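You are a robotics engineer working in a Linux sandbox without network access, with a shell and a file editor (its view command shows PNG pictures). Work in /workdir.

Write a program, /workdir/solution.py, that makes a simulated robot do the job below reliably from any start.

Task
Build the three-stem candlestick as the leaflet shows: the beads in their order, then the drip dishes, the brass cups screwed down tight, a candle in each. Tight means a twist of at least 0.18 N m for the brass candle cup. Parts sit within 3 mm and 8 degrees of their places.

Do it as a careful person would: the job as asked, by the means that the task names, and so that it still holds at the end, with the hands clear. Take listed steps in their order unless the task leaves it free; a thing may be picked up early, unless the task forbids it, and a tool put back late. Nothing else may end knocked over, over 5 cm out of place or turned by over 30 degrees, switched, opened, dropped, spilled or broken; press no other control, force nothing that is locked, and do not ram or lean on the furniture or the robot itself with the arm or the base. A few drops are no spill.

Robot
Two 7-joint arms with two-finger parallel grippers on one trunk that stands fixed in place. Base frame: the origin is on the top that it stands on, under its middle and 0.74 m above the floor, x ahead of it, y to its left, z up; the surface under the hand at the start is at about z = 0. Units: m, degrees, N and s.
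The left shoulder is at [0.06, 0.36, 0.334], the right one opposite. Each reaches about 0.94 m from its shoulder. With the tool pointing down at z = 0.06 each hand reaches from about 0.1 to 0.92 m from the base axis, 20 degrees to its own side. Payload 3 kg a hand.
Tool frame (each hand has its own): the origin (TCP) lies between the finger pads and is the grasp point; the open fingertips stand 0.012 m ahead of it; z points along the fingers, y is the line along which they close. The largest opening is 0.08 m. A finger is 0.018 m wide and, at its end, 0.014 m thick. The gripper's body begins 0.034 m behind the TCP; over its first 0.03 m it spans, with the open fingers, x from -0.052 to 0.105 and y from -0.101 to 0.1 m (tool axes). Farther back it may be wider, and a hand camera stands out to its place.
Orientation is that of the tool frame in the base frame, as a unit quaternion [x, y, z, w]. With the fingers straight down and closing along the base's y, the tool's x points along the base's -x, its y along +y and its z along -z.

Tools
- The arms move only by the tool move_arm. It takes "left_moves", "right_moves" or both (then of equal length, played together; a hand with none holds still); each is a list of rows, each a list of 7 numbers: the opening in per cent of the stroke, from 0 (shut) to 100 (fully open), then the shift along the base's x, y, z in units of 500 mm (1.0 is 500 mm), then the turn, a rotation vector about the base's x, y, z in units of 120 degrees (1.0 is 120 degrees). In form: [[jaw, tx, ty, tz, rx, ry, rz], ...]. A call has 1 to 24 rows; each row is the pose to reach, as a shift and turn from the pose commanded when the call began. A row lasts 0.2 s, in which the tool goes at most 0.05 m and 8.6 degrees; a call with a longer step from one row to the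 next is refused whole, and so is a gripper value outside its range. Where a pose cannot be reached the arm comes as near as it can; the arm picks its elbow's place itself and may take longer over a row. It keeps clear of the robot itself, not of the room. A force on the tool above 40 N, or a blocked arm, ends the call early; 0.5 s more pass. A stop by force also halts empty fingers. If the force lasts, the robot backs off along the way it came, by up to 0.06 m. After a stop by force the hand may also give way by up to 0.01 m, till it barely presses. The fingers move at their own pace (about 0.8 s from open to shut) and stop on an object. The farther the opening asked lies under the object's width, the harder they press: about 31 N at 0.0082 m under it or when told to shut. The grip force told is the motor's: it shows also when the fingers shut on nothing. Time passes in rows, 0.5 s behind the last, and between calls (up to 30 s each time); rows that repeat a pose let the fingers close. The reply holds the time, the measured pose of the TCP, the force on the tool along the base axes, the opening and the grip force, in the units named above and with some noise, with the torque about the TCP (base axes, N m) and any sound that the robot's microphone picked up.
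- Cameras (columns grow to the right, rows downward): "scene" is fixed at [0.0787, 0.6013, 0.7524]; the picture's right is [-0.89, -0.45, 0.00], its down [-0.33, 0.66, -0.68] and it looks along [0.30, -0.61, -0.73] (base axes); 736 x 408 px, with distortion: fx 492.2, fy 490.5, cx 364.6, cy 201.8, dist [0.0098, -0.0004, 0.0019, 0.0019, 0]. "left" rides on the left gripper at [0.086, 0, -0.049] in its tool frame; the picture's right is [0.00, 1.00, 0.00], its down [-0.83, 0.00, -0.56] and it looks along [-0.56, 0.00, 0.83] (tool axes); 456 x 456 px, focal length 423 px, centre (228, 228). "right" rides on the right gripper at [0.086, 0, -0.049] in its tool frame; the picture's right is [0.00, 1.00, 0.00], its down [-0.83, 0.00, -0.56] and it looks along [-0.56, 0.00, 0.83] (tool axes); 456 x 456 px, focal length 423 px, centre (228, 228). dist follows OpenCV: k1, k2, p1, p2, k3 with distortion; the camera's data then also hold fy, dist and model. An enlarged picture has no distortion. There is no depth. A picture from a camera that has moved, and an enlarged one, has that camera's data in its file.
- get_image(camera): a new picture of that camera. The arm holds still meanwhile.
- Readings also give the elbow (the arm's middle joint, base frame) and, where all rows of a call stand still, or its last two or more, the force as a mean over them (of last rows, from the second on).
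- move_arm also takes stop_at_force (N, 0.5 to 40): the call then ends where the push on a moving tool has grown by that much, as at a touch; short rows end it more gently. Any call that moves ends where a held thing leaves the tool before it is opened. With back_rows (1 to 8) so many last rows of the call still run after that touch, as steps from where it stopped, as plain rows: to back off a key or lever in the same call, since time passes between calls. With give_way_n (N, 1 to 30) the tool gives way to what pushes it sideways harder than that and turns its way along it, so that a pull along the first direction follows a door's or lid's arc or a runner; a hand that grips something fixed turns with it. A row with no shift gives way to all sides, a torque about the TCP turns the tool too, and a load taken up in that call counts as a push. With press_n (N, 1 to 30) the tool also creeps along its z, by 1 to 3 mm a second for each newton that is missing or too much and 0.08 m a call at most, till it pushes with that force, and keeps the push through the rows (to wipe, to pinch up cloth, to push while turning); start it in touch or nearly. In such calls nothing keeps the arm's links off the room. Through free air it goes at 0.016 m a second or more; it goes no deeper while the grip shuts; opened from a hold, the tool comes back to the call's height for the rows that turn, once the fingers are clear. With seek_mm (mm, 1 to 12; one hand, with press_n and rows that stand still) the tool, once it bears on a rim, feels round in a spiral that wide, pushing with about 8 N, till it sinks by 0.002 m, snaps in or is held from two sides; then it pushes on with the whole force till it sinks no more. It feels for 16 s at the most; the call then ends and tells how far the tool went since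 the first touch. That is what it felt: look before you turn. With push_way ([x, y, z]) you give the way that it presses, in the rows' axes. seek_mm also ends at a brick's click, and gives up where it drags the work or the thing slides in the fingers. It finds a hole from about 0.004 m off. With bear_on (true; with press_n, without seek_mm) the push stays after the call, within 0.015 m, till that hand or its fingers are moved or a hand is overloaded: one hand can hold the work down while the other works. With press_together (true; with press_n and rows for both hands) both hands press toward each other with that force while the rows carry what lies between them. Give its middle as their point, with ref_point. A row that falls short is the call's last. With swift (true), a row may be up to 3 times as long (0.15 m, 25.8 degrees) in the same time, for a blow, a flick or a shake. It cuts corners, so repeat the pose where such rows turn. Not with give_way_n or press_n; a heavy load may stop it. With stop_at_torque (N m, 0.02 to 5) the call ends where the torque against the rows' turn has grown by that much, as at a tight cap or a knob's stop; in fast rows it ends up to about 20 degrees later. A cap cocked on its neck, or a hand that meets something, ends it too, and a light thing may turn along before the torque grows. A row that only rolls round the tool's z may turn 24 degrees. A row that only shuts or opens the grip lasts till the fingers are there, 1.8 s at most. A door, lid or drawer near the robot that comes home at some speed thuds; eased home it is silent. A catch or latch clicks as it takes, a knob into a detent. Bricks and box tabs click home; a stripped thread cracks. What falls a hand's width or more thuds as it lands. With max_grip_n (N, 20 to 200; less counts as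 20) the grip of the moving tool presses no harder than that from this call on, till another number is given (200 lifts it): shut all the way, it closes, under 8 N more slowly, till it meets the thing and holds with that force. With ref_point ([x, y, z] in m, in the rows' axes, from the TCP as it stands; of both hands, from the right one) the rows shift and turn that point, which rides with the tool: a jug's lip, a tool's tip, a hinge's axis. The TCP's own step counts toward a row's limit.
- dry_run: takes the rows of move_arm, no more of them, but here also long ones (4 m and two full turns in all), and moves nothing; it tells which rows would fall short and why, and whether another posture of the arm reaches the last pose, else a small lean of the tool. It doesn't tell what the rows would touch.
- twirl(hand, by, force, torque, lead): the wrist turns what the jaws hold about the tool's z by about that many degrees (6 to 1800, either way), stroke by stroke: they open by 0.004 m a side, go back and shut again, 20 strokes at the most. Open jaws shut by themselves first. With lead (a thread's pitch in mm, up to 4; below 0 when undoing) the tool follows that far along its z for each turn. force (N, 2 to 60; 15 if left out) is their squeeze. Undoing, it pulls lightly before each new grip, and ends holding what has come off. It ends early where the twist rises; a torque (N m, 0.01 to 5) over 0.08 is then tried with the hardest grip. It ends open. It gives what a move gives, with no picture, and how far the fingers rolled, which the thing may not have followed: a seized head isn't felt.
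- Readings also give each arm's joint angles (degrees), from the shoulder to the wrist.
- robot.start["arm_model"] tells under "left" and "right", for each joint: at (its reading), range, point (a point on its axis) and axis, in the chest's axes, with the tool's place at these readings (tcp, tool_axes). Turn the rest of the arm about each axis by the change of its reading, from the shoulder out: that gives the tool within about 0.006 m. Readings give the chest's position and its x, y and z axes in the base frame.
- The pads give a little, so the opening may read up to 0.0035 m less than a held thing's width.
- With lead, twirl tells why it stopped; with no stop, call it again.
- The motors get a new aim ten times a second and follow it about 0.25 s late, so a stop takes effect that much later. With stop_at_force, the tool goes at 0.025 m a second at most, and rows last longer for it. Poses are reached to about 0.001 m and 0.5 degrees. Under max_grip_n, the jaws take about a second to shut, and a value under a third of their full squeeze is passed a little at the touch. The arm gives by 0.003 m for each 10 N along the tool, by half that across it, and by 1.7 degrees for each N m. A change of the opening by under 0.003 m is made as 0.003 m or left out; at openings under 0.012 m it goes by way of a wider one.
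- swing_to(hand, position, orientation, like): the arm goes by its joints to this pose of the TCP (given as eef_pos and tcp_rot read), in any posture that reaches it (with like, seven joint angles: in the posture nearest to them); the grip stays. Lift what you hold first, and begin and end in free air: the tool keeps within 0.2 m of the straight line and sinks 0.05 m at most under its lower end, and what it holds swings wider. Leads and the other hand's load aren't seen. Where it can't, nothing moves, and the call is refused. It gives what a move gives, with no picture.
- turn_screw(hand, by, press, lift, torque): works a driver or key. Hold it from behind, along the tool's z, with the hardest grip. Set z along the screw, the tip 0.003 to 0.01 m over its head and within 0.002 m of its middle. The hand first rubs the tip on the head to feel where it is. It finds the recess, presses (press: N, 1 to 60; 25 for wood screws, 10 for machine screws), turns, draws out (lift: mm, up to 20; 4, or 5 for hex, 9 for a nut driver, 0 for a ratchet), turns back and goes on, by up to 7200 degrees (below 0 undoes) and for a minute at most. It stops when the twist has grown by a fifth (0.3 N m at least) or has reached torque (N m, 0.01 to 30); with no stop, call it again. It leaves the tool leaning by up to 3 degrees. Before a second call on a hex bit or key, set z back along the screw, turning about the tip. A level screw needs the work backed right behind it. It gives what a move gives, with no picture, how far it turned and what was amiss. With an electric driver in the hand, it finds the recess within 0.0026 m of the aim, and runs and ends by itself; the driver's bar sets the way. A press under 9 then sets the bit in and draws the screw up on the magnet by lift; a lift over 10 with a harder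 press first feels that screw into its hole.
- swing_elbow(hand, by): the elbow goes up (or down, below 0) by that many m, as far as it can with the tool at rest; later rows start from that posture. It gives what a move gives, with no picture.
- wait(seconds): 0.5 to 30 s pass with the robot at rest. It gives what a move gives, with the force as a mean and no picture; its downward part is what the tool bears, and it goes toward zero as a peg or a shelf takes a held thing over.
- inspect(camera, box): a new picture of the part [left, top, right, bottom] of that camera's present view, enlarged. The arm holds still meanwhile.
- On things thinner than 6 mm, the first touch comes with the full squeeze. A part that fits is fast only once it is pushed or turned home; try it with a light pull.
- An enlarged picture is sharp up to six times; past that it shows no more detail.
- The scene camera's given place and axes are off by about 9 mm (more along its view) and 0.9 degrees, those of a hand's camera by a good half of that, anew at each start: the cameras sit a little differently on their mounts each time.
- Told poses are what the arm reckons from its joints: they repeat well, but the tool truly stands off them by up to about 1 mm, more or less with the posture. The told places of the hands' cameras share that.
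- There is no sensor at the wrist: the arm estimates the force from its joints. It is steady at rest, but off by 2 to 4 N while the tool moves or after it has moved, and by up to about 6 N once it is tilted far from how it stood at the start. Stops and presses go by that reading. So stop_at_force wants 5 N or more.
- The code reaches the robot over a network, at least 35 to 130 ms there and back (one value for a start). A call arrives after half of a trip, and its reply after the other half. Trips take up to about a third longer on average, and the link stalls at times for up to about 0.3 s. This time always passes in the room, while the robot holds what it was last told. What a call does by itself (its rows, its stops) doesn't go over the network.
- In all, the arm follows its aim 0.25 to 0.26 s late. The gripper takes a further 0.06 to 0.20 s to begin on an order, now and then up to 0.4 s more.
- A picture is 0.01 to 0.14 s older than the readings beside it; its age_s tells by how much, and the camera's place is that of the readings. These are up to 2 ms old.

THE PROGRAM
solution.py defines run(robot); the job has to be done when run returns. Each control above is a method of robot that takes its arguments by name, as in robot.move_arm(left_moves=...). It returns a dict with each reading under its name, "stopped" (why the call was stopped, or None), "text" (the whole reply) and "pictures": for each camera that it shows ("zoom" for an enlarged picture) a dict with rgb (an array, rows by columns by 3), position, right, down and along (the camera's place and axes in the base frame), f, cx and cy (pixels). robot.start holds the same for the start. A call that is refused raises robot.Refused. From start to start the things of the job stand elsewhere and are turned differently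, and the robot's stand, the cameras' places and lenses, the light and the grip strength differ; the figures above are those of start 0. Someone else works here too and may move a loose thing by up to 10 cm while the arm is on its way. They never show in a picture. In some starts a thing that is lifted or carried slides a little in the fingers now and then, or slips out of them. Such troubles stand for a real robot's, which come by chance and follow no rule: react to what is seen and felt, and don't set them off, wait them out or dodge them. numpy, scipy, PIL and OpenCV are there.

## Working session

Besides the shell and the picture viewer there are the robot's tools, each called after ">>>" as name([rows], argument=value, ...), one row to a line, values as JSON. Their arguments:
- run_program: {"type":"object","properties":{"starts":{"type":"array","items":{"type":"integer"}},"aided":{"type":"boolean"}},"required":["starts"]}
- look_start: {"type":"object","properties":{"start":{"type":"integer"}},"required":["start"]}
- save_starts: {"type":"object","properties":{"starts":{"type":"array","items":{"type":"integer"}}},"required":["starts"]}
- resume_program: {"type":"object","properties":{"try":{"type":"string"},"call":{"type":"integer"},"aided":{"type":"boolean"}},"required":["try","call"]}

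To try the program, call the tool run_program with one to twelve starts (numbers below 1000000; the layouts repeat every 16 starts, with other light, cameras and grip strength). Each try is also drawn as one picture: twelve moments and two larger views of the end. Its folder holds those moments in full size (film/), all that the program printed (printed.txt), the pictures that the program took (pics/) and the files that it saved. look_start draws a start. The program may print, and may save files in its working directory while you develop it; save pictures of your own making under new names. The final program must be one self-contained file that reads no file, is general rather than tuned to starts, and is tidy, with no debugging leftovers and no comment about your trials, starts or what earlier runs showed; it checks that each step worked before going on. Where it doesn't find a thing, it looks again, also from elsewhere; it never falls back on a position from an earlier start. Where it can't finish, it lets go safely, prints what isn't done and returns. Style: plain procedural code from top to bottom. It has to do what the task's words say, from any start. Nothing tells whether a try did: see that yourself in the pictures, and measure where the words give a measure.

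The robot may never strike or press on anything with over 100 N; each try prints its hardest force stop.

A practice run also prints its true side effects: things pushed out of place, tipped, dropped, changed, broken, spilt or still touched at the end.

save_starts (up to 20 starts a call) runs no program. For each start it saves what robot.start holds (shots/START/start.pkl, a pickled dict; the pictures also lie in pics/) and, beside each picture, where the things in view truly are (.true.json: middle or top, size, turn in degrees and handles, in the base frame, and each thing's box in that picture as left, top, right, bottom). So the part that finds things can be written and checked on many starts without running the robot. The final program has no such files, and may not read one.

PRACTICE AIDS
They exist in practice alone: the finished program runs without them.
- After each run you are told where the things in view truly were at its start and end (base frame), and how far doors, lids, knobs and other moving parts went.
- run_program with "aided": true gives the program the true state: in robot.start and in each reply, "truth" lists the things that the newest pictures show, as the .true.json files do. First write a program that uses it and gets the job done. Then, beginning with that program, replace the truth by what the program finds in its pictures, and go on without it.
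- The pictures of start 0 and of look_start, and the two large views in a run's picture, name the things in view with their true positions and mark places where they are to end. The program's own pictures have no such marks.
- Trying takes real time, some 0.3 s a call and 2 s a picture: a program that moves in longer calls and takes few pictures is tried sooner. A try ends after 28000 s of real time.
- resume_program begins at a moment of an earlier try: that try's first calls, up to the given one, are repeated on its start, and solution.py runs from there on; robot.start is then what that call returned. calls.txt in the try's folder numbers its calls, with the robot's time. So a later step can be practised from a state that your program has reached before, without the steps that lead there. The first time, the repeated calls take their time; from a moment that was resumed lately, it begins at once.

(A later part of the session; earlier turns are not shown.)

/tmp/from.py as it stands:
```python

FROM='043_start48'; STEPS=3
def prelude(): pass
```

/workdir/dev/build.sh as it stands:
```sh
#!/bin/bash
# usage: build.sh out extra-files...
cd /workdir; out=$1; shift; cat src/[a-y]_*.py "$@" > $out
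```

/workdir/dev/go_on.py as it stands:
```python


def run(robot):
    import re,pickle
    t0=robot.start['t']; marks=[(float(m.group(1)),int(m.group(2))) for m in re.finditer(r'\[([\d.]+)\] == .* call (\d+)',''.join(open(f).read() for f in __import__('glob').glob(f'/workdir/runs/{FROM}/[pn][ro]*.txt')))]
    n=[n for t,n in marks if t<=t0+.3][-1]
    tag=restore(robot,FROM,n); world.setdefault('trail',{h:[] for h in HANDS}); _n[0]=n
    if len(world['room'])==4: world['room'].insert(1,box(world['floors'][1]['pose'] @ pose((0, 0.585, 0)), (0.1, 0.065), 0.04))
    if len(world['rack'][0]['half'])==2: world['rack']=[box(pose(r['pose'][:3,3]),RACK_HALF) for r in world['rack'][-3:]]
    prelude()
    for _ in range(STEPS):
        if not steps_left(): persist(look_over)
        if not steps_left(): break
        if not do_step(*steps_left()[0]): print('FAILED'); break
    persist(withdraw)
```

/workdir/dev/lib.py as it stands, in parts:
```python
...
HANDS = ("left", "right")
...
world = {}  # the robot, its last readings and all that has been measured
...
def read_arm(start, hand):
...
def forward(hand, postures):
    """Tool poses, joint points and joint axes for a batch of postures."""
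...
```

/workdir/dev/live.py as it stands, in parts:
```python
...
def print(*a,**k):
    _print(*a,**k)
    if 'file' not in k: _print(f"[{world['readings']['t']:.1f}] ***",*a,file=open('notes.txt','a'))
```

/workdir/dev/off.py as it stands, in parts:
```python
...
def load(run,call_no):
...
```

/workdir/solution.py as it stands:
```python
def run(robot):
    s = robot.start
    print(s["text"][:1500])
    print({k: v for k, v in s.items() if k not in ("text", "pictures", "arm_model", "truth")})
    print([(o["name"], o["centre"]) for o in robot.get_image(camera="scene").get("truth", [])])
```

```bash
cd /workdir && cat src/j_plan.py
```

```text
# ------------------------------------------------------------------ planning

EASY = 5            # a plan that costs less than this needs no second thought
APPROACH = 0.04     # the straight stretch before and after a grip
JAW_PLAY = 0.012    # how much wider than a part the fingers open
FIRST_TURN = 160    # degrees that a cup is turned before the fingers first let go of it
OFF_STEM = 0.06     # a lift that takes any held part off its stem
MOST_SLIDE = 0.03   # how far a part may have slid down in the fingers
DRAG = 0.06         # how far a dish is drawn out of a corner
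HOVER_GAP = 0.04    # between a held part and its stem while both are looked at


def grip_depth(name):
    """How far ahead of the TCP a part is held; a thin one farther, or the fingertips would meet what it lies on."""
    return 0.008 if name == "candle" else 0.0045


def grip_for(name, slant):
    """The part's pose in the tool frame, such that it is upright when the tool leans by `slant`."""
    toward_hand = GRIP_OFF_MIDDLE.get(name, 0) * (1 if abs(slant) <= 90 else -1)
    rotation = tool_rotation(0, -slant)
    return pose(grip_depth(name) * UP - toward_hand * rotation[:, 2], rotation)


def slant_of(grip):
    return np.degrees(np.arctan2(grip[0, 2], -grip[2, 2]))


def lying_lean(grip):
    """The tool's lean at which the held part lies level."""
    return slant_of(grip) - np.copysign(90, slant_of(grip))


def open_width(name, grip):
    return 2 * depth_below(name, np.outer((1, -1), grip[1, 2] * UP)).max() + JAW_PLAY


def spun(centre, axis):
    """A round part's poses for all its turns about its axis; the first has its y level."""
    return np.array([pose(centre, upright_to(axis) @ turn(UP, bearing(axis) + spin)) for spin in range(0, 360, 10)])


def times_tried(hand, poses):
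    """How often the hand has already made for each of the poses, or one much like it, in this step."""
    count = np.zeros(len(poses))
    for T in world["tried"][hand]:
        apart = np.abs(poses - T)
        count += (np.linalg.norm(apart[:, :3, 3], axis=1) < 0.02) & (apart[:, :3, :3].max((1, 2)) < 0.4)
    return count


def clear_of_floors(poses, ball_sets, margin=0.0):
    """Which of the poses the hand can be brought to without meeting the table, or the board widened by the margin."""
    table, board = world["floors"]
    keep = np.arange(len(poses))
    for distance in (0, 0.005, 0.01, 0.016):
        floors = [table] * (distance == 0) + [box(board["pose"], board["half"] + (margin, margin, 0))]
        keep = keep[tool_clearance(backed(poses[keep], distance), ball_sets, floors) > 0]
    return np.isin(np.arange(len(poses)), keep)


def usable(hand, part, opening, poses, extra_cost=0.0, stem=None):
    """Those tool poses that the open hand can go to and leave, as (cost, pose, posture), the best first."""
    shapes = robot_shapes(hand, other_parked=True) + things(part, stem)
    balls = gripper_balls(opening)
    keep = np.flatnonzero(poses[:, 2, 2] < -0.3)
    keep = keep[clear_of_floors(poses[keep], balls)]
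    gaps = np.full(len(keep), FAR_ENOUGH)
    ways = [backed] + [raised] * (part["kind"] == "candle")
    for stage in [poses] + [way(poses, distance) for distance in (APPROACH / 2, APPROACH) for way in ways]:
        gaps = np.minimum(gaps, hand_clearance(stage[keep], balls, shapes))
        keep, gaps = keep[gaps > -0.002], gaps[gaps > -0.002]
    costs = (extra_cost + 4 * times_tried(hand, poses))[keep] + 4 * np.clip(1 - gaps / 0.015, 0, None) ** 2
    costs += 3 * ~clear_of_floors(poses[keep], balls[:1], 0.007)
    keep, costs = keep[np.argsort(costs)[:72]], np.sort(costs)[:72]
    if len(keep) == 0:
        return []
    stages = [way(poses[keep], APPROACH) for way in ways] + [poses[keep]]
    q, strains = postures_for(hand, stages, shapes + world["floors"])
    costs += strains
    return [(costs[i], poses[keep[i]], q[i]) for i in np.argsort(costs) if np.isfinite(costs[i])]


def dearer(options, extra_cost):
    return [(cost + extra_cost, T, q) for cost, T, q in options]


def picks(hand, part, grip):
    axes = [part["axis"], -part["axis"]] if KINDS[part["kind"]]["either way"] else [part["axis"]]
    poses = np.concatenate([spun(part["centre"], axis) for axis in axes]) @ np.linalg.inv(grip)
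    askew = np.abs(poses[:, 2, 1])
    return usable(hand, part, open_width(part["kind"], grip), poses[askew < 0.6], 3 * askew[askew < 0.6])


def release_height(name, stem, grip):
    """How high the part's middle is when it is let go: at its seat, or as low as the stem's tip lets the hand go."""
    return max(seat(name, stem)[2], TIPS[stem, 2] - 0.029 - grip[2, 3])


def roll_room(hand, q):
    """How many degrees the wrist can roll from that posture in the sense that screws a cup on."""
    arm = world["arms"][hand]
    return np.degrees(np.max((arm["range"][6] - q[6]) * np.sign(arm["axis"][6] @ arm["tool"][:3, 2])))


def mountings(hand, part, grip, stem):
    poses = spun(on_stem(stem, release_height(part["kind"], stem, grip)), UP) @ np.linalg.inv(grip)
    options = usable(hand, part, open_width(part["kind"], grip), poses, abs(slant_of(grip)) / 15, stem)
    if part["kind"] == "cup":
        options = [(cost + max(0, FIRST_TURN + 15 - roll_room(hand, q)) / 30, T, q) for cost, T, q in options]
    return sorted(options, key=lambda option: option[0])


def free_spots(part, hands):
    """Roomy, level places within easy reach of one of these hands, as (place, bearing for the part's axis, cost)."""
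    grid = apply(world["floors"][1]["pose"], around(np.zeros(3), BOARD_HALF[1], 0.02))
    grid = grid[(grid[:, 0] > 0.12) & (grid[:, 0] < 0.5)]
    radius = KINDS[part["kind"]]["radius"]
    floors = floor_at(grid[:, None] + (radius + 0.018) * fan(UP[None], 8))
    spans = np.array([np.linalg.norm((grid - world["arms"][hand]["point"][0])[:, :2], axis=1) for hand in hands])
    level = (np.ptp(floors, axis=1) == 0) & (floors[:, 0] < STAND_HALF[2]) & ((spans > 0.33) & (spans < 0.78)).any(0)
    grid = grid[level] + floors[level, :1] * UP
    shapes = robot_shapes(hands[0], other_parked=True) + things(part)
    room = np.min([distance_to(shape, grid + 0.025 * UP) for shape in shapes], 0).clip(max=0.09)
    places = []
    for i in np.argsort(0.02 * np.abs(grid[:, 1]) - room):
        if room[i] > radius + 0.015 and all(np.linalg.norm(grid[i] - p) > 0.055 for p, _ in places):
            places.append((grid[i], 20 * (0.09 - room[i])))
    return [(place, heading, cost) for place, cost in places[:14] for heading in range(0, 360, 20)]


def set_downs(hand, part, grip, lean, spots):
    """The ways to bring the held part down on one of the spots with the tool at that lean."""
    if not spots:
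        return []
    axis = tool_rotation(0, lean) @ grip[:3, 2]
    middle = depth_below(part["kind"], axis) * UP
    poses = [pose(place + middle, tool_rotation(heading - bearing(axis), lean)) for place, heading, _ in spots]
    costs = np.array([cost for _, _, cost in spots])
    return usable(hand, part, open_width(part["kind"], grip), poses @ pose(-grip[:3, 3]), costs)


def stand_ups(hand, part, grip, spots):
    """The ways to set the held part down upright, or so nearly so that it drops flat by itself."""
    slant = slant_of(grip)
    for lean in sorted(range(-40, 65, 5), key=lambda lean: abs(lean - slant)):
        options = abs(lean - slant) < RIGHTS_ITSELF.get(part["kind"], 16) and set_downs(hand, part, grip, lean, spots)
        if options:
            return dearer(options, abs(lean - slant) / 8)
    return []


def handy_lies(part, spots):
    """The spots from which the part, if it lay there, could be stood up, with what that would cost."""
    lies = []
    for hand in HANDS:
        for grip in (grip_for(part["kind"], 60), grip_for(part["kind"], -40)):
            ends = stand_ups(hand, part, grip, spots)
            for cost, T, _ in ends and set_downs(hand, part, grip, lying_lean(grip), spots)[:40]:
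                centre, axis = (T @ grip)[:3, 3], (T @ grip)[:3, 2]
                lies.append((centre - depth_below(part["kind"], axis) * UP, bearing(axis), cost + ends[0][0]))
    return lies


def cheapest(starts, goals):
    """The best plan that begins with one of `starts`, each (hand, grip, picks), and ends at `goals(hand, grip)`."""
    starts = [(hand, grip, dearer(options, 0.7 * (hand != world["working hand"])))
              for hand, grip, options in starts if options]
    best, least_end = None, np.inf
    for hand, grip, options in sorted(starts, key=lambda start: start[2][0][0]):
        ends = (best is None or options[0][0] + 0.3 + least_end / 2 < best["cost"]) and goals(hand, grip)
        if ends and (best is None or options[0][0] + ends[0][0] < best["cost"]):
            best = {"cost": options[0][0] + ends[0][0], "hand": hand, "grip": grip, "picks": options, "goals": ends}
            least_end = ends[0][0]
    return best


def starts_with(part, slants):
    grips = [grip_for(part["kind"], slant) for slant in slants]
    return [(hand, grip, dearer(picks(hand, part, grip), abs(slant_of(grip)) / 90)) for hand in HANDS for grip in grips]


def plan_mounting(part, stem):
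    slants = (0, 20, -20) if part["kind"] == "candle" else (0,)
    plan = cheapest(starts_with(part, slants), lambda hand, grip: mountings(hand, part, grip, stem))
    return plan and {**plan, "stem": stem}


def plan_standing(part, spots):
    slants = (0, 20, -20, 35, -35, -42, -48, 45, 52, 60, 70) + (90, -90) * (part["kind"] == "dish")
    return cheapest(starts_with(part, slants), lambda hand, grip: stand_ups(hand, part, grip, spots))


def plan_laying(part, spots):
    """Lay a part that stands on its head on its side."""
    lies = handy_lies(part, spots)
    starts = starts_with(part, (130, 140, 150, 155, -130, -140, -150))
    return cheapest(starts, lambda hand, grip: set_downs(hand, part, grip, lying_lean(grip), lies))


def plan_shifting(part, spots):
    """Take the part in any way that the hand fits in, and put it down as it lies where it is easier to get at."""
    shape, axis = KINDS[part["kind"]], part["axis"]
    lying = abs(axis[2]) < 0.5
    turns = np.array([tool_rotation(yaw, lean) for yaw in range(0, 360, 4) for lean in range(-36, 53, 4)])
    lengthwise = np.abs(turns[:, :, 1] @ axis)
    opening = min(open_width(part["kind"], pose(rotation=turn((1, 0, 0), 45 * lying))), FULL_OPENING)
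    askew = 5 * lengthwise * np.sqrt(1.04 - lengthwise ** 2) + 50 * (lengthwise * shape["height"] > 0.04)
    poses, costs, depth = [], [], grip_depth(part["kind"])
    for along in (-1, -0.5, 0, 0.5, 1):
        off_middle = along * GRIP_LEEWAY.get(part["kind"], 0.3 * shape["height"]) * (axis @ turns) * (1, 0, 1)
        poses += [pose(part["centre"], R) @ pose(off - depth * UP) for R, off in zip(turns, off_middle)]
        costs += list(along ** 2 + askew)
    resting = pose(part["centre"], upright_to(axis))
    starts = [(hand, np.linalg.inv(option[1]) @ resting, [option]) for hand in HANDS
              for option in usable(hand, part, opening, np.array(poses), np.array(costs))[:4]]
    spots = lying and handy_lies(part, spots) or [(place, heading, cost + 6) for place, heading, cost in spots]
    return cheapest(starts,
                    lambda hand, grip: set_downs(hand, part, grip, lean_of(resting @ np.linalg.inv(grip)), spots))


def plan_dragging(part):
    """Hook one finger into a dish, and draw it out of its corner toward the other finger."""
    hooks = [pose(part["centre"] + 0.002 * UP, tool_rotation(yaw, lean))
             for yaw in range(0, 360, 5) for lean in range(-20, 21, 10)]
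    hooks, pulls = np.array(hooks * 2), np.array([side * T[:3, 1] for side in (1, -1) for T in hooks])
    poses = shifted(backed(hooks, 0.012), (FULL_OPENING / 2 + 0.007) * pulls)
    resting = np.tile(pose(part["centre"], upright_to(part["axis"])), (len(poses), 1, 1))
    shapes = robot_shapes("left", other_parked=True) + things(part)
    room = np.min([distance_to(shape, part["centre"] + DRAG * pulls) for shape in shapes], 0).clip(max=0.12)
    costs = 3 + angle_between(hooks[:, :3, 2], -part["axis"]) / 20 + 30 * (0.12 - room)
    free, shapes = np.full(len(poses), True), shapes + world["floors"]
    for way in DRAG * np.linspace(0.3, 1.3, 4)[:, None, None] * pulls:
        free &= hand_clearance(shifted(poses, way), gripper_balls(FULL_OPENING), shapes) > 0
        free &= tool_clearance(shifted(resting, way), [part_balls("dish", np.eye(4))], shapes) > -0.003
    options = {hand: usable(hand, part, FULL_OPENING, poses[free], costs[free]) for hand in HANDS}
    plans = [{"cost": best[0][0], "hand": hand, "picks": dearer(best, -3)} for hand, best in options.items() if best]
    return min(plans, key=lambda plan: plan["cost"], default=None)


def plan_moving(part, spots):
    """Stand the part up on one of the spots; if that is hard, take it there as it lies, or lay it on its side."""
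    standing = (part["sure"] or part["axis"][2] > 0.9) and plan_standing(part, spots)
    if standing and standing["cost"] < EASY:
        return standing
    plans = [standing, plan_shifting(part, spots), part["axis"][2] < -0.5 and plan_laying(part, spots),
             part["kind"] == "dish" and part["axis"][2] > 0.9 and plan_dragging(part)]
    return min(filter(None, plans), key=lambda plan: plan["cost"] + 2 * (plan is not standing), default=None)


def plan_for(part, stem):
    """What to do next with the part: mount it if it can well be taken for that, else move it somewhere better."""
    mounting = part["sure"] and plan_mounting(part, stem)
    if mounting and mounting["picks"][0][0] < EASY:
        return mounting
    hands = [hand for hand in HANDS if mountings(hand, part, grip_for(part["kind"], 0), stem)]
    moving = plan_moving(part, free_spots(part, hands or HANDS))
    return mounting if mounting and (not moving or mounting["picks"][0][0] < moving["picks"][0][0] + 2) else moving


def plan_clearing(part, stem, cost_as_is):
    """The neighbour that hinders taking the part, and a plan to move it away; None if that would not help."""
    parts, world["parts"] = world["parts"], [part]
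    alone = plan_for(part, stem)
    world["parts"] = parts
    if not alone or alone["picks"][0][0] > cost_as_is - 3:
        return None
    balls = gripper_balls(open_width(part["kind"], alone["grip"]) if "grip" in alone else FULL_OPENING)
    way_in = np.array([backed(alone["picks"][0][1], distance) for distance in (0, APPROACH / 2, APPROACH)])
    gaps = [FAR_ENOUGH if other is part else tool_clearance(way_in, balls, [part_shape(other)]).min()
            for other in parts]
    for i in np.argsort(gaps)[:np.sum(np.array(gaps) < 0.012)]:
        spots = [spot for spot in free_spots(parts[i], HANDS) if np.linalg.norm(spot[0] - part["centre"]) > 0.17]
        plan = plan_moving(parts[i], spots)
        if plan and plan["picks"][0][0] < cost_as_is:
            return parts[i], plan
    return None
```

```bash
cd /workdir && cat src/k_act.py src/l_job.py
```

```text
# ------------------------------------------------------------------ handling

def checked(stopped, doing):
    if stopped:
        raise Setback(f"stopped while {doing}: {stopped}")


def can_slide(hand, T):
    return "fall short" not in call("dry_run", **rows_through(hand, line(tool_pose(hand), T, 0.01)))["text"]


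def go_near(hand, options, offset):
    """Travel to the offset pose of the best option that can be got to; return that option's pose."""
    for _, T, q in options[:8]:
        world["tried"][hand].append(T)
        near, reached = inverse(hand, offset(T)[None], [q])
        if reached[0] and travel(hand, near[0]):
            checked(slide(hand, offset(T)), "closing in")
            if is_at(hand, offset(T)) and can_slide(hand, T):
                return T
    raise Setback(f"the {hand} arm found no way")


def last_look(hand, part):
    """See that the part is still there, and where exactly; return how far it is from where it was expected."""
    view = close_up(steady_picture(hand), part["centre"], 0.06 if part["kind"] == "candle" else 0.045)
    doubt(part)
    if view:
        guesses, give = around(part["centre"], 0.012, 0.006), (0.02, 0.02, 1e-4, 0.1)
        centre, axis, score = fit(part["kind"], [view], guesses, part["axis"], give, (5, 2.5, 1.2, 0.8))
        note("last look", part["kind"], centre - part["centre"], angle_between(axis, part["axis"]), score)
        truth_of(part["kind"], centre)
        if score > 0.08 and np.linalg.norm(centre - part["centre"]) < 0.012 and angle_between(axis, part["axis"]) < 15:
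            return centre - part["centre"]
    raise Setback(f"the {part['kind']} part is not where it was")


def reach_for(hand, part, opening, options):
    """Bring the open hand down to the part by one of the options; return the tool's pose."""
    take_turn(hand)
    set_jaws(hand, opening)
    T = go_near(hand, options, lambda T: backed(T, APPROACH))
    T = shifted(T, last_look(hand, part))
    checked(slide(hand, backed(T, APPROACH - 0.005)), "lining up")
    checked(slide(hand, T, 0.003, stop_at_force=8), "reaching for a part")
    if not is_at(hand, T):
        raise Setback(f"the hand did not get down to the {part['kind']} part")
    return T


def drag(hand, part, options):
    T, slack = reach_for(hand, part, FULL_OPENING, options), 0.015
    pull = T[:3, 1] * np.sign(T[:3, 1] @ (T[:3, 3] - part["centre"]))
    slide(hand, shifted(T, (DRAG + slack) * pull), 0.004, stop_at_force=8)
    part["centre"] = part["centre"] + max((tool_pose(hand) - T)[:3, 3] @ pull - slack, 0) * pull
    checked(slide(hand, shifted(backed(tool_pose(hand), APPROACH), -slack * pull), 0.01), "drawing back")


def grasp(hand, part, grip, options):
    name, shape = part["kind"], KINDS[part["kind"]]
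    opening = open_width(name, grip)
    narrowest = min(2 * shape["radius"], shape["height"] if abs(grip[1, 2]) > 0.3 else 1)
    T = reach_for(hand, part, opening, options)
    set_jaws(hand, 0, max_grip_n=HANDLING_GRIP)
    note("grip", grip_width(hand), (np.linalg.inv(T) @ tool_pose(hand)[:, 3])[:3])
    if not narrowest - 0.005 < grip_width(hand) < opening - JAW_PLAY + 0.003:
        set_jaws(hand, opening)
        raise Setback(f"the fingers did not close on the {name} part as they should")
    short_by = (np.linalg.inv(tool_pose(hand)) @ T)[:3, 3] * (1, 0, 1)
    world["held"], world["last taken"] = {"hand": hand, "part": part, "grip": shifted(grip, short_by)}, part
    truth_in_hand()


def is_held():
    held = world["held"]
    return bool(held) and grip_width(held["hand"]) > 0.008


def check_grip():
    if not is_held():
        raise Setback("the part has left the fingers")


def lift(hand, way, distance=APPROACH):
    checked(slide(hand, way(tool_pose(hand), distance), 0.01), "lifting a part")
    check_grip()


def part_with():
    """From here on the part is not being carried; it is taken to be where the fingers have it now."""
    held, world["held"] = world["held"], None
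    place = tool_pose(held["hand"]) @ held["grip"]
    held["part"].update(centre=place[:3, 3], axis=place[:3, 2])


def let_go(hand):
    if world["held"]:
        part_with()
    set_jaws(hand, grip_width(hand) + JAW_PLAY)
    checked(slide(hand, backed(tool_pose(hand), APPROACH), 0.012), "drawing back")


def set_down(hand, options):
    T = go_near(hand, options, lambda T: backed(T, APPROACH))
    truth_in_hand()
    checked(slide(hand, backed(T, MOST_SLIDE), 0.004, stop_at_force=8), "lowering a part")
    for _ in range(2):
        stopped = slide(hand, raised(T, -0.001), 0.0015, stop_at_force=5)
        note("set down", stopped, tool_pose(hand)[:3, 3] - T[:3, 3])
        if not stopped or is_at(hand, T):
            break
    check_grip()
    let_go(hand)


# ----------------------------------------------------------- work on a stem

def shows_dish(wide, stem):
    place, give = seat("dish", stem), (0.008, 0.008, 0.002, 0.02)
    view = crop(wide, place, 0.045)
    return view and fit("dish", [view], place, UP, give, (8, 4, 2, 1.2))[2] > least_score("dish")


def line_up(hand, stem):
    """Look at the stem; return the tool's pose with the held part's foot on the stem's top."""
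    held, wide = world["held"], steady_picture(hand)
    seen = sight_crown(wide, stem, 0.012)
    truth_in_hand()
    if not seen or (held["part"]["kind"] == "cup" and not shows_dish(wide, stem)):
        raise Setback("the stem is not as it was left")
    top = seen[0] + (KINDS["cup"]["height"] / 2 if crown(stem)[0] == "cup" else 0) * UP
    now = tool_pose(hand) @ held["grip"]
    upright = pose(top + KINDS[held["part"]["kind"]]["height"] / 2 * UP, upright_to(now[:3, 2]).T @ now[:3, :3])
    return upright @ np.linalg.inv(held["grip"])


def sink(hand, height):
    """Lower the held part until it bears, or the tool is down at that height."""
    T = tool_pose(hand)
    slide(hand, raised(T, height - T[2, 3]), 0.0025, stop_at_force=7)
    note("sink", tool_pose(hand)[2, 3] - height, world["readings"]["stopped"], world["readings"][hand + "_wrist_force"])
    check_grip()


def feel_in(hand):
    """Feel round for the hole; tell whether the part went into it."""
    stopped = move(hand, np.array([tool_pose(hand)] * 2), press_n=8, seek_mm=6, push_way=[0, 0, -1])
    note("seek", stopped, tool_pose(hand)[:3, 3])
    check_grip()
    return "sank" in (stopped or "")


def roll(hand, degrees, **options):
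    T = tool_pose(hand)
    turns = np.linspace(0, degrees, int(np.ceil(abs(degrees) / 16)) + 1)[1:]
    return move(hand, np.array([T @ pose(rotation=turn(UP, by)) for by in turns]), **options)


def enter(hand, name, touching, way_down):
    """Bring the part down from the tool's height at which it touches; tell whether it went on, or in."""
    def depth():
        return touching - tool_pose(hand)[2, 3]

    lowest = touching - way_down - 0.006 * (name == "candle")
    sink(hand, lowest)
    if name == "cup":
        return depth() < 0.0065 and (depth() > 0.0022 or feel_in(hand))
    if depth() < 0.009 and feel_in(hand):
        sink(hand, lowest)
        return name == "candle" or depth() > 0.009
    return depth() > 0.009


def put_on(hand, stem, options):
    """Bring the held part over the stem and down on it as far as it has to go."""
    name, grip = world["held"]["part"]["kind"], world["held"]["grip"]
    foot = crown(stem)[1] + (KINDS["cup"]["height"] / 2 if name == "candle" else 0)
    way_down = foot + KINDS[name]["height"] / 2 - release_height(name, stem, grip)
    go_near(hand, options, lambda T: raised(T, way_down + HOVER_GAP))
    for _ in range(2):
        T = line_up(hand, stem)
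        checked(slide(hand, raised(T, MOST_SLIDE), 0.01), "nearing the stem")
        if enter(hand, name, T[2, 3], way_down):
            note("put on", name, T[:3, 3] - tool_pose(hand)[:3, 3], way_down)
            truth_near(name)
            return
        if name == "cup":
            roll(hand, -16)
        checked(slide(hand, raised(T, HOVER_GAP), 0.01), "lifting a part")
    raise Setback(f"the {name} part did not go onto its stem")


def screw_down(hand):
    """Run the cup down until it bears on the dish and the twist has risen to TIGHT."""
    for by, torque in ((1500, TIGHT), (800, TIGHT), (120, TIGHT - 0.05)):
        stopped = call("twirl", hand=hand, by=by, force=60, torque=torque, lead=PITCH / MM)["stopped"]
        world["opening"][hand] = grip_width(hand)
        note("twirl", tool_pose(hand)[:3, 3], world["readings"]["text"][world["readings"]["text"].find("fingers rolled"):])
        truth_near("cup"); truth_near("base")
        if stopped:
            break
    world["tight"] = "rose to the torque asked" in (stopped or "")


def unscrew(hand):
    """Undo a cup that has got tight before it was home, and keep hold of it."""
    world["tight"] = False
    for _ in range(3):
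        stopped = call("twirl", hand=hand, by=-1000, force=60, lead=-PITCH / MM)["stopped"]
        note("untwirl", tool_pose(hand)[:3, 3], world["readings"]["text"][world["readings"]["text"].find("fingers rolled"):])
        if stopped:
            break


def rise_on_stem(hand, name, stem):
    """How far above its seat a part of that kind stands upright on the stem; None if it doesn't."""
    place, views, tilt_give = seat(name, stem), [], 0.01 if name == "cup" else 0.1
    guesses = np.concatenate([around(place + rise * UP, 0.004, 0.004) for rise in (0, 0.006, 0.012, 0.02)])
    for count in range(5):
        wide = look_at(hand, place, 0.21, unlike(views)) if count else steady_picture(hand)
        view = wide and close_up(wide, place, 0.06 if name == "candle" else 0.045)
        views += [view] if view else []
        if view and len(views) > 1:
            centre, axis, score = fit(name, views[-2:], guesses, UP, (0.008, 0.008, 0.02, tilt_give), (4, 2, 1.2, 0.8))
            note("seated", name, centre - place, angle_between(axis, UP), score)
            truth_of(name, centre)
            in_line = np.linalg.norm((centre - place)[:2]) < 0.008 and angle_between(axis, UP) < 7
            if in_line and score > least_score(name) + 0.15:
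                return centre[2] - place[2]
    return None


def is_home(name, rise):
    return rise is not None and -2 * SEATED < rise < SEATED and (name != "cup" or world["tight"])


def confirm(hand, name, stem):
    if name == "cup":
        locate_stand(hand, stem)
    if not is_home(name, rise_on_stem(hand, name, stem)):
        raise Setback(f"the {name} part does not sit on its stem as it should")


def review(hand, stem):
    """Dishes and candles sit loosely; if one is no longer on top of its stem, its step is due again."""
    stack = world["stacks"][stem]
    if stack and stack[-1] in ("dish", "candle") and rise_on_stem(hand, stack[-1], stem) is None:
        print(f"the {stack.pop()} has come off stem {stem + 1}")


def mount(hand, stem, options):
    name, grip = world["held"]["part"]["kind"], world["held"]["grip"]
    put_on(hand, stem, options)
    if name == "cup":
        part_with()
        checked(roll(hand, FIRST_TURN, press_n=3, max_grip_n=200), "starting the thread")
        too_high = (tool_pose(hand) @ grip)[2, 3] - seat(name, stem)[2] - THREAD_LENGTH
        if too_high > 0.002:
            set_jaws(hand, grip_width(hand) + JAW_PLAY / 2)
            checked(slide(hand, raised(tool_pose(hand), -too_high), 0.002, stop_at_force=8), "taking a deeper hold")
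        screw_down(hand)
    let_go(hand)
    confirm(hand, name, stem)


# ------------------------------------------------------------------- the job

def get_bearings():
    """Find the stand, calibrate both cameras on it, and survey the table."""
    world["room"] = room_about(pose((0.3, 0, 0)), pose((0.46, 0, 0)), 0.6) + [box(pose((0.4, 0, 0)), (0.25, 0.6, 0.14))]
    for hand in HANDS:
        x, _, z = tool_pose(hand)[:3, 3]
        checked(slide(hand, shifted(tool_pose(hand), (min(0.45 - x, 0), 0, max(0.32 - z, 0))), 0.03), "drawing back")
    take_turn("left")
    locate_stand("left")
    views = survey("left")
    measure_room(views)
    calibrate("left")
    measure_room(views)
    note_parts(views)
    take_turn("right")
    calibrate("right")
    study_new_parts()
    world["rack"] = [box(pose(part["centre"] * (1, 1, 0), world["floors"][1]["pose"][:3, :3]), RACK_HALF)
                     for part in world["parts"] if part["kind"] == "candle" and part["axis"][2] > 0.9]


def next_move(name, stem):
    """The part to take next, and its plan: one of that kind if any can be got at, else one that is in the way."""
    wanted = [part for part in world["parts"] if part["kind"] == name]
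    wanted.sort(key=lambda part: (-round(part["axis"][2], 1), np.linalg.norm(part["centre"] - on_stem(stem, 0))))
    choices = []
    for part in wanted:
        plan = plan_for(part, stem)
        if plan:
            note("plan", name, part["centre"], part["axis"], plan["hand"], slant_of(plan["grip"]) if "grip" in plan else "drag", plan.get("grip", np.eye(4))[1, 2], plan["cost"], plan.get("stem"))
            choices.append((plan["cost"] + 5 * (not part["sure"]), part, plan))
            if choices[-1][0] < 4:
                break
    _, part, plan = min(choices, key=lambda choice: choice[0], default=(None, None, None))
    pick_cost = plan["picks"][0][0] if plan else np.inf
    if pick_cost > EASY:
        for hemmed_in in [part] if plan else wanted:
            part, plan = plan_clearing(hemmed_in, stem, pick_cost) or (part, plan)
    if not plan:
        for part in wanted:
            doubt(part)
        raise Setback(f"no {name} part is to be found within reach")
    return part, plan


def advance(name, stem):
    """Bring a part of that kind one move nearer to its stem; tell whether it is home."""
    study_new_parts()
    part, plan = next_move(name, stem)
    if "grip" not in plan:
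        drag(plan["hand"], part, plan["picks"])
        return False
    grasp(plan["hand"], part, plan["grip"], plan["picks"])
    lift(plan["hand"], raised if part["kind"] == "candle" else backed)
    if "stem" in plan:
        mount(plan["hand"], stem, plan["goals"])
    else:
        set_down(plan["hand"], plan["goals"])
    return "stem" in plan


def get_clear(hand):
    """Bring the hand, with what it still holds, clear of what it was working on."""
    call("wait", seconds=1)
    if world["held"] and not is_held():
        part_with()
    if not world["held"] and world["opening"][hand] == 0:
        set_jaws(hand, grip_width(hand) + JAW_PLAY)
    held = world["held"]
    shapes = world["floors"] + things(held and held["part"])
    if tool_clearance(tool_pose(hand)[None], carried_balls(hand), shapes)[0] < SWING_ROOM:
        slide(hand, (raised if held else backed)(tool_pose(hand), OFF_STEM), 0.008)


def put_down(hand):
    """Put what the hand still holds on a free spot."""
    if world["held"]:
        part, grip = world["held"]["part"], world["held"]["grip"]
        spots = free_spots(part, HANDS)
        set_down(hand, stand_ups(hand, part, grip, spots) or set_downs(hand, part, grip, lying_lean(grip), spots))


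def finish(name, stem, rise):
    """Take hold of a part that is on its stem but not home; screw it down, or take it off to start afresh."""
    part, grip = world["last taken"], grip_for(name, 0)
    part.update(centre=seat(name, stem) + rise * UP, axis=UP)
    options = {hand: picks(hand, part, grip) for hand in HANDS}
    hand = min(HANDS, key=lambda hand: options[hand][0][0] if options[hand] else np.inf)
    grasp(hand, part, grip, options[hand])
    if name != "cup" or world["tight"]:
        if name == "cup":
            unscrew(hand)
        lift(hand, raised, OFF_STEM)
        mount(hand, stem, mountings(hand, part, grip, stem))
    else:
        part_with()
        screw_down(hand)
        let_go(hand)
        confirm(hand, name, stem)


def recover(name, stem):
    """After a setback, look at everything afresh; tell whether the part is home after all."""
    hand = world["working hand"]
    get_clear(hand)
    take_turn(hand)
    locate_stand(hand, stem)
    rise = rise_on_stem(hand, name, stem) if world["last taken"] and not world["held"] else None
    if rise is None:
        world["tight"] = False
        put_down(hand)
        review(hand, stem)
        note_parts(survey(hand, widely=world["setbacks"] > 1))
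    elif not is_home(name, rise):
        finish(name, stem, rise)
    return rise is not None


def do_step(name, stem):
    """Work on a step of the leaflet until it is done, or an earlier one is due again; tell whether it came to that."""
    world.update({"tight": False, "last taken": None, "setbacks": 0, "tried": {hand: [] for hand in HANDS}})
    action = advance
    for _ in range(MOST_MOVES):
        try:
            if action(name, stem):
                forget(world["last taken"])
                world["stacks"][stem].append(name)
            if steps_left()[:1] != [(name, stem)]:
                return True
            action = advance
        except Setback as setback:
            print(f"{name} for stem {stem + 1}: {setback}")
            action = recover
            world["setbacks"] += 1
            if world["setbacks"] > MOST_SETBACKS:
                break
    return False


def look_over():
    for stem in range(3):
        review(world["working hand"], stem)


def build():
    for _ in range(len(JOB) + MOST_REPEATS):
        if not steps_left():
            persist(look_over)
        if not steps_left() or not do_step(*steps_left()[0]):
            return


def withdraw():
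    """Put down whatever is still held, and leave both hands well clear of the work."""
    hand = world["working hand"]
    get_clear(hand)
    put_down(hand)
    take_turn(hand)
    if not travel(hand, np.radians(READY)):
        raise Setback(f"the {hand} arm found no way")


def let_go_here():
    """Lower the held part straight down until it bears, and leave it there."""
    hand = world["working hand"]
    slide(hand, raised(tool_pose(hand), -tool_pose(hand)[2, 3]), 0.005, stop_at_force=6)
    let_go(hand)


def persist(action):
    """Try something up to three times; tell whether it worked."""
    for _ in range(3):
        try:
            action()
            return True
        except Setback as setback:
            print(setback)
    return False


def run(robot):
    world.update({
        "robot": robot, "readings": robot.start, "arms": {hand: read_arm(robot.start, hand) for hand in HANDS},
        "working hand": "left", "held": None, "opening": dict.fromkeys(HANDS, FULL_OPENING),
        "trail": {hand: [] for hand in HANDS}, "mount error": dict.fromkeys(HANDS, np.eye(4)),
        "floors": [box(pose((0, 0, -0.5)), (3, 3, 0.5))], "rack": [], "parts": [],
        "stand": None, "stacks": [[], [], []],
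    })
    if persist(get_bearings):
        build()
    if not persist(withdraw) and is_held():
        persist(let_go_here)
    for name, stem in steps_left():
        print(f"not done: {name} on stem {stem + 1}")
```

```bash
cd /workdir && ls runs | tail -30; sed -n 812,824p runs/054_start80/calls.txt; cat dev/off.py; cat dev/resume.sh; ls runs/055_start80; cat dev/live.py | head -80
```

```text
051_start69
051_start70
051_start71
052_start67
052_start71
053_start72
053_start73
053_start74
053_start75
053_start76
053_start77
053_start78
053_start79
053_start83
053_start87
054_start80
054_start81
054_start82
054_start84
054_start85
054_start86
054_start88
054_start89
054_start90
054_start91
054_start92
054_start93
055_start80
056_start85
057_start80
812 1339.8 s inspect
813 1340.9 s move_arm
814 1343.9 s move_arm
815 1344.9 s move_arm
816 1346.2 s move_arm
817 1350.6 s swing_to
818 1353.9 s swing_to
819 1355.5 s wait
820 1357.7 s move_arm
821 1359.9 s swing_to
822 1361.0 s wait
823 1361.1 s get_image
824 1361.2 s inspect
# offline: restore a dumped world
import pickle,ast,re,time,numpy as np
exec(open('/workdir/dev/lib.py').read()); NOTES=False
np.set_printoptions(precision=3,suppress=True,linewidth=200)
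def dumps(run):
    f=open(f'/workdir/runs/{run}/worlds.pkl','rb'); out=[]
    try:
        while True: out.append(pickle.load(f))
    except EOFError: return out
def load(run,call_no):
    n,tag,w=[d for d in dumps(run) if d[0]<=call_no][-1]
    world.clear(); world.update(w); R={'t':0}
    for l in open(f'/workdir/runs/{run}/moves.txt'):
        m=re.match(r'(\d+) \S+ \S+ (\w+) (\[.*?\]) (\[.*?\]) (\S+)',l)
        if int(m.group(1))<=call_no:
            h=m.group(2); R[h+'_joint angles']=ast.literal_eval(m.group(4)); R[h+'_grip_width']=float(m.group(5))
            T=forward(h,np.radians(R[h+'_joint angles']))[0][0]; R[h+'_eef_pos']=ast.literal_eval(m.group(3)); R[h+'_tcp_rot']=Rotation.from_matrix(T[:3,:3]).as_quat()
    world['readings']=R
    return tag
import json,glob,os
def view_at(run,n):
    F=sorted([f for f in glob.glob(f'/workdir/runs/{run}/pics/*.json') if 'true' not in f and '/000_' not in f],key=lambda f:int(os.path.basename(f).split('_')[0]))
    N=[c for c,_,k in calls_of(run) if k in('inspect','get_image')]; assert len(F)==len(N),(len(F),len(N))
    k=N.index(n); f=F[k]; d=json.load(open(f)); rgb=cv2.imread(f[:-4]+'png')[...,::-1].copy()
    while 'zoom' in F[k]: k-=1
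    hand='left' if 'left' in F[k] else 'right'
    T=pose(d['position'],Rotation.from_matrix(np.column_stack([d['right'],d['down'],d['along']])).as_matrix())
    return {'hand':hand,'rgb':rgb,'told':T,'f':d['f'],'middle':np.array([d['cx'],d['cy']])-.5,'tool':T@np.linalg.inv(CAMERA_MOUNT),'opening':.04}
def calls_of(run): return [(int(l.split()[0]),float(l.split()[1]),l.split()[3]) for l in open(f'/workdir/runs/{run}/calls.txt') if l[0].isdigit()]
def drawn(view,name,c,a):
    im=view['rgb'][...,::-1].copy(); P,N,W=edge_points(KINDS[name],np.array([c]),np.array([a]),camera_pose(view)[:3,3])
    for p,w in zip(project(view,P[0]),W[0]):
        if w>0: cv2.circle(im,tuple(int(v) for v in (p*8).round()),12,(0,0,255),-1,cv2.LINE_AA,3)
    return im
#!/bin/bash
# resume.sh run time steps [prelude.py] : builds solution.py to go on from the dump at that time; prints the call number
cd /workdir; printf "\nFROM='$1'; STEPS=$3\ndef prelude(): pass\n" > /tmp/from.py
dev/build.sh solution.py dev/note.py dev/live.py dev/probe_head.py /tmp/from.py $4 dev/go_on.py
awk -v t=$2 '$2<=t+0.25 {l=$0} END {print l}' runs/$1/calls.txt
calls.txt
film
film.png
pics
printed.txt
solution.py


import pickle as _pk
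_call,_advance,_recover=call,advance,recover
_seen=[]; _n=[0]
def call(control,**a):
    _n[0]+=1
    r=_call(control,**a)
    if control in('move_arm','swing_to','twirl'):
        h=a.get('hand') or ('left' if 'left_moves' in a else 'right')
        print(_n[0],r['t'],control,h,r[h+'_eef_pos'],r[h+'_joint angles'],r[h+'_grip_width'],r[h+'_wrist_force'],r['stopped'],file=open('moves.txt','a'))
    txt=r.get('text','')
    if 'sound' in txt or 'heard' in txt: note('SOUND',[l for l in txt.split('\n') if 'sound' in l or 'heard' in l])
    for o in r.get('truth',[]):
        c=np.array(o.get('centre',(9,9,9)))
        if min(np.linalg.norm(c-tool_pose(h)[:3,3]) for h in HANDS)<.045 and world['held']: continue
        if not any(n==o['name'] and np.linalg.norm(c-p)<.004 for n,p in _seen):
            if world['readings']['t']>60 and c[2]<.07 or any(n==o['name'] for n,_ in _seen) and not any(k in o['name'] for k in('bead','dish','cup','red candle')): note('NEWPOS',_n[0],o['name'],o['centre'],o.get('yaw'),o.get('tilt'))
            _seen.append((o['name'],c))
    return r
def _dump(tag):
    _pk.dump((_n[0],tag,{k:v for k,v in world.items() if k not in('robot','readings')}),open('worlds.pkl','ab'))
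    note('==',*tag,'call',_n[0])
def advance(n,s): _dump(('advance',n,s)); return _advance(n,s)
def recover(n,s): _dump(('recover',n,s)); return _recover(n,s)

_print=print
def print(*a,**k):
    _print(*a,**k)
    if 'file' not in k: _print(f"[{world['readings']['t']:.1f}] ***",*a,file=open('notes.txt','a'))
```

```bash
cd /workdir && ls runs/057_start80; cat runs/057_start80/printed.txt | cut -c1-1500 | head -60; tail -22 runs/057_start80/solution.py; ls runs/054_start80
```

```text
calls.txt
film
film.png
pics
printed.txt
solution.py
t: 1350.6
left_eef_pos: [0.3588, 0.1308, 0.2642]
left_tcp_rot: [0.896, 0.445, -0.001, 0.002]
left_wrist_force: [2.0, -0.1, -1.8]
left_wrist_torque: [-0.04, 0.29, 0.06]
left_grip_width: 0.028
left_grip_force: 22.2
left_joint angles: [37.1, -25.0, 0.4, 155.0, 0.4, 49.8, -90.1]
left_elbow: [0.013, 0.395, 0.6549]
right_eef_pos: [0.1699, -0.3593, 0.7895]
right_tcp_rot: [0.177, 0.848, 0.103, 0.489]
right_wrist_force: [-0.8, -1.3, -0.7]
right_wrist_torque: [0.26, -0.06, 0.15]
right_grip_width: 0.0396
right_grip_force: 0.0
right_joint angles: [-0.7, -80.1, 0.0, 120.1, 0.7, 80.0, 23.1]
right_elbow: [-0.2371, -0.3558, 0.47]
chest position: [-0.0, -0.0001, 0.3341]
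chest axes: [[1.0, 0.0, 0.0], [0.0, 1.0, 0.0], [0.0, 0.0, 1.0]]
{'stopped': None, 't': 1350.6, 'left_eef_pos': [0.3588, 0.1308, 0.2642], 'left_tcp_rot': [0.896, 0.445, -0.001, 0.002], 'left_wrist_force': [2.0, -0.1, -1.8], 'left_wrist_torque': [-0.04, 0.29, 0.06], 'left_grip_width': 0.028, 'left_grip_force': 22.2, 'left_joint angles': [37.1, -25.0, 0.4, 155.0, 0.4, 49.8, -90.1], 'left_elbow': [0.013, 0.395, 0.6549], 'right_eef_pos': [0.1699, -0.3593, 0.7895], 'right_tcp_rot': [0.177, 0.848, 0.103, 0.489], 'right_wrist_force': [-0.8, -1.3, -0.7], 'right_wrist_torque': [0.26, -0.06, 0.15], 'right_grip_width': 0.0396, 'right_grip_force': 0.0, 'right_joint angles': [-0.7, -80.1, 0.0, 120.1, 0.7, 80.0, 23.1], 'right_elbow': [-0.2371, -0.3558, 0.47], 'chest position': [-0.0, -0.0001, 0.3341], 'chest axes': [[1.0, 0.0, 0.0], [0.0, 1.0, 0.0], [0.0, 0.0, 1.0]]}
[]
def run(robot):
    s = robot.start
    print(s["text"][:1500])
    print({k: v for k, v in s.items() if k not in ("text", "pictures", "arm_model", "truth")})
    print([(o["name"], o["centre"]) for o in robot.get_image(camera="scene").get("truth", [])])
calls.txt
film
film.png
pics
printed.txt
solution.py
```

```bash
cd /workdir && dev/build.sh dev/lib.py dev/note.py && cat > /tmp/t.py <<'E'
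exec(open('/workdir/dev/off.py').read())
s=pickle.load(open('shots/0/start.pkl','rb'))
world['arms']={h:read_arm(s,h) for h in HANDS}
print(np.degrees(world['arms']['left']['range']))
a=np.array([37.1,-25.0,0.4,155.0,0.4,49.8,-90.1]); b=np.array([55.6,2.0,-0.5,150.5,-16.5,54.3,-196.1])
for k in np.arange(0,1.6,.1):
    q=a+k*(b-a); T=forward('left',np.radians(q))[0][0]; print(round(k,1),q,T[:3,3],T[:3,2],T[:3,0])
E
python3 /tmp/t.py; cat runs/054_start80/printed.txt; sed -n 795,850p runs/054_start80/calls.txt | tr '\n' ';'
```

```text
[[-164.  164.]
 [ -99.   99.]
 [-164.  164.]
 [   6.  174.]
 [-164.  164.]
 [ -33.  179.]
 [-209.  119.]]
0.0 [ 37.1 -25.    0.4 155.    0.4  49.8 -90.1] [0.359 0.13  0.265] [ 0.001 -0.004 -1.   ] [ 0.606  0.796 -0.002]
0.1 [  38.95  -22.3     0.31  154.55   -1.29   50.25 -100.7 ] [0.352 0.125 0.25 ] [-0.021  0.042 -0.999] [0.775 0.632 0.01 ]
0.2 [  40.8   -19.6     0.22  154.1    -2.98   50.7  -111.3 ] [0.344 0.12  0.235] [-0.041  0.09  -0.995] [0.901 0.434 0.003]
0.3 [  42.65  -16.9     0.13  153.65   -4.67   51.15 -121.9 ] [0.337 0.116 0.22 ] [-0.056  0.139 -0.989] [ 0.977  0.212 -0.026]
0.4 [  44.5   -14.2     0.04  153.2    -6.36   51.6  -132.5 ] [0.329 0.112 0.206] [-0.068  0.188 -0.98 ] [ 0.997 -0.018 -0.072]
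0.5 [  46.35  -11.5    -0.05  152.75   -8.05   52.05 -143.1 ] [0.32  0.109 0.191] [-0.075  0.238 -0.968] [ 0.96  -0.244 -0.134]
0.6 [  48.2    -8.8    -0.14  152.3    -9.74   52.5  -153.7 ] [0.312 0.107 0.177] [-0.079  0.288 -0.955] [ 0.868 -0.451 -0.207]
0.7 [  50.05   -6.1    -0.23  151.85  -11.43   52.95 -164.3 ] [0.304 0.106 0.163] [-0.078  0.337 -0.938] [ 0.726 -0.626 -0.285]
0.8 [  51.9    -3.4    -0.32  151.4   -13.12   53.4  -174.9 ] [0.295 0.105 0.149] [-0.073  0.385 -0.92 ] [ 0.541 -0.76  -0.361]
0.9 [  53.75   -0.7    -0.41  150.95  -14.81   53.85 -185.5 ] [0.286 0.105 0.136] [-0.065  0.432 -0.9  ] [ 0.325 -0.843 -0.428]
1.0 [  55.6    2.    -0.5  150.5  -16.5   54.3 -196.1] [0.278 0.106 0.122] [-0.052  0.478 -0.877] [ 0.091 -0.872 -0.48 ]
1.1 [  57.45    4.7    -0.59  150.05  -18.19   54.75 -206.7 ] [0.269 0.107 0.109] [-0.035  0.521 -0.853] [-0.149 -0.846 -0.511]
1.2 [  59.3     7.4    -0.68  149.6   -19.88   55.2  -217.3 ] [0.261 0.109 0.096] [-0.015  0.563 -0.827] [-0.379 -0.768 -0.516]
1.3 [  61.15   10.1    -0.77  149.15  -21.57   55.65 -227.9 ] [0.253 0.112 0.084] [ 0.009  0.601 -0.799] [-0.586 -0.644 -0.492]
1.4 [  63.     12.8    -0.86  148.7   -23.26   56.1  -238.5 ] [0.245 0.115 0.071] [ 0.037  0.637 -0.77 ] [-0.759 -0.483 -0.436]
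1.5 [  64.85   15.5    -0.95  148.25  -24.95   56.55 -249.1 ] [0.238 0.119 0.06 ] [ 0.068  0.67  -0.739] [-0.888 -0.297 -0.35 ]
green for stem 3: the green part is not where it was
cup for stem 2: the left arm was stopped on its way: stopped (left hand): the force on the tool passed its limit at 40 N (the readings are from after the stop); the commanded pose is now the measured one
795 1312.9 s swing_to;796 1314.0 s wait;797 1314.1 s get_image;798 1314.2 s inspect;799 1320.1 s swing_to;800 1321.1 s wait;801 1321.2 s get_image;802 1321.3 s inspect;803 1325.9 s swing_to;804 1329.3 s move_arm;805 1332.8 s move_arm;806 1333.6 s move_arm;807 1337.7 s swing_to;808 1338.5 s move_arm;809 1338.6 s dry_run;810 1339.7 s wait;811 1339.7 s get_image;812 1339.8 s inspect;813 1340.9 s move_arm;814 1343.9 s move_arm;815 1344.9 s move_arm;816 1346.2 s move_arm;817 1350.6 s swing_to;818 1353.9 s swing_to;819 1355.5 s wait;820 1357.7 s move_arm;821 1359.9 s swing_to;822 1361.0 s wait;823 1361.1 s get_image;824 1361.2 s inspect;825 1361.4 s inspect;826 1366.7 s move_arm;827 1367.5 s move_arm;828 1367.5 s dry_run;829 1368.7 s move_arm;830 1373.5 s move_arm;831 1374.5 s move_arm;832 1375.9 s move_arm;833 1376.9 s wait;834 1377.0 s get_image;835 1379.0 s swing_to;836 1380.4 s swing_to;837 1381.5 s wait;838 1381.5 s get_image;839 1381.6 s inspect;840 1385.2 s swing_to;841 1386.2 s wait;842 1386.3 s get_image;843 1386.4 s inspect;844 1388.5 s swing_to;845 1389.6 s wait;846 1389.7 s get_image;847 1391.7 s swing_to;848 1392.8 s wait;849 1392.9 s get_image;850 1395.6 s swing_to;
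```

```bash
cd /workdir && python3 - <<'E'
s=open('dev/live.py').read()
s=s.replace("r['stopped'],file=open('moves.txt','a'))","r['stopped'],('LIKE',np.round(a['like'],1).tolist()) if 'like' in a else '',file=open('moves.txt','a'))")
open('dev/live.py','w').write(s)
E
dev/build.sh solution.py dev/note.py dev/live.py; cat dev/build.sh dev/final.sh dev/note.py dev/probe_head.py dev/go_on.py dev/verdict.py
```

```text
#!/bin/bash
# usage: build.sh out extra-files...
cd /workdir; out=$1; shift; cat src/[a-y]_*.py "$@" > $out
#!/bin/bash
# final build: the source without the notes
cd /workdir; cat src/[a-y]_*.py | grep -vE '^\s*(note\(|truth_)' | python3 -c "
import sys,re
s=sys.stdin.read()
s=re.sub(r'\n{4,}','\n\n\n',s)
s=re.sub(r'\n+(# -{3,})',r'\n\n\n\1',s)
open('${1:-solution.py}','w').write(s.rstrip()+'\n')"


def note(*a):
    if NOTES: print(f"   [{world['readings']['t']:.1f}]",*[np.round(v*(1000 if np.size(v)>1 and np.abs(v).max()<.03 else 1),1 if np.size(v)>1 and np.abs(v).max()<.03 else 4).tolist() if isinstance(v,(np.ndarray,float,np.floating)) else v for v in a],file=open('notes.txt','a'))
NOTES=True
NAMES=dict(green='green',blue='blue',purple='purple',yellow='yellow',orange='orange d',dish='dish',cup='cup',candle='red candle',base='base')
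def nearest_truth(k,p):
    C=[o for o in world['readings'].get('truth',[]) if NAMES[k] in o['name'] and 'rack' not in o['name']]
    return min(C,key=lambda o:np.linalg.norm(o['centre']-p)) if C else None
def truth_in_hand():
    h=world['held']; T=tool_pose(h['hand']); o=nearest_truth(h['part']['kind'],T[:3,3])
    if o: note('     truth in hand',(np.linalg.inv(T)@np.r_[o['centre'],1])[:3]-h['grip'][:3,3],'tilt',o.get('tilt'),'expected',angle_between((T@h['grip'])[:3,2],UP))
def truth_near(k):
    o=nearest_truth(k,tool_pose(world['working hand'])[:3,3])
    if o: note('     truth',o['centre'],o.get('yaw'),o.get('tilt'))
def truth_of(k,c):
    o=nearest_truth(k,c)
    if o: note('     off truth',c-np.array(o['centre']),'true tilt',o.get('tilt'))


def restore(robot,run,call_no):
    import pickle
    f=open(f'/workdir/runs/{run}/worlds.pkl','rb'); last=None
    try:
        while True:
            n,tag,w=pickle.load(f)
            if n<=call_no: last=(n,tag,w)
    except EOFError: pass
    world.update(last[2]); world.update(robot=robot,readings=robot.start)
    print('restored',last[0],last[1])
    return last[1]
def tail():
    t=world['readings']['text']; return t[t.find('chest axes'):].split('\n',1)[-1] if 'chest axes' in t else t


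def run(robot):
    import re,pickle
    t0=robot.start['t']; marks=[(float(m.group(1)),int(m.group(2))) for m in re.finditer(r'\[([\d.]+)\] == .* call (\d+)',''.join(open(f).read() for f in __import__('glob').glob(f'/workdir/runs/{FROM}/[pn][ro]*.txt')))]
    n=[n for t,n in marks if t<=t0+.3][-1]
    tag=restore(robot,FROM,n); world.setdefault('trail',{h:[] for h in HANDS}); _n[0]=n
    if len(world['room'])==4: world['room'].insert(1,box(world['floors'][1]['pose'] @ pose((0, 0.585, 0)), (0.1, 0.065), 0.04))
    if len(world['rack'][0]['half'])==2: world['rack']=[box(pose(r['pose'][:3,3]),RACK_HALF) for r in world['rack'][-3:]]
    prelude()
    for _ in range(STEPS):
        if not steps_left(): persist(look_over)
        if not steps_left(): break
        if not do_step(*steps_left()[0]): print('FAILED'); break
    persist(withdraw)
# per run: setbacks, sounds, largest forces
import sys,re,ast,numpy as np
for r in sys.argv[1:]:
    r=r.split('/')[-1]; N=open(f'/workdir/runs/{r}/notes.txt').read().split('\n')
    print('##',r,'moves',sum('== advance' in l for l in N),'recovers',sum('== recover' in l for l in N),'last',N[-2][:14])
    for l in N:
        if '***' in l or 'SOUND' in l or 'fall short' in l: print('  ',l.strip()[:200])
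    for l in open(f'/workdir/runs/{r}/moves.txt'):
        m=re.match(r'(\d+) (\S+) (\S+) (\w+) (\[.*?\]) (\[.*?\]) (\S+) (\[.*?\]) (.*)',l)
        if np.linalg.norm(ast.literal_eval(m.group(8)))>13 or not re.match('None|.*changed by as much|.*torque asked|.*it sank',m.group(9)): print('   F',l[:260].strip())
```

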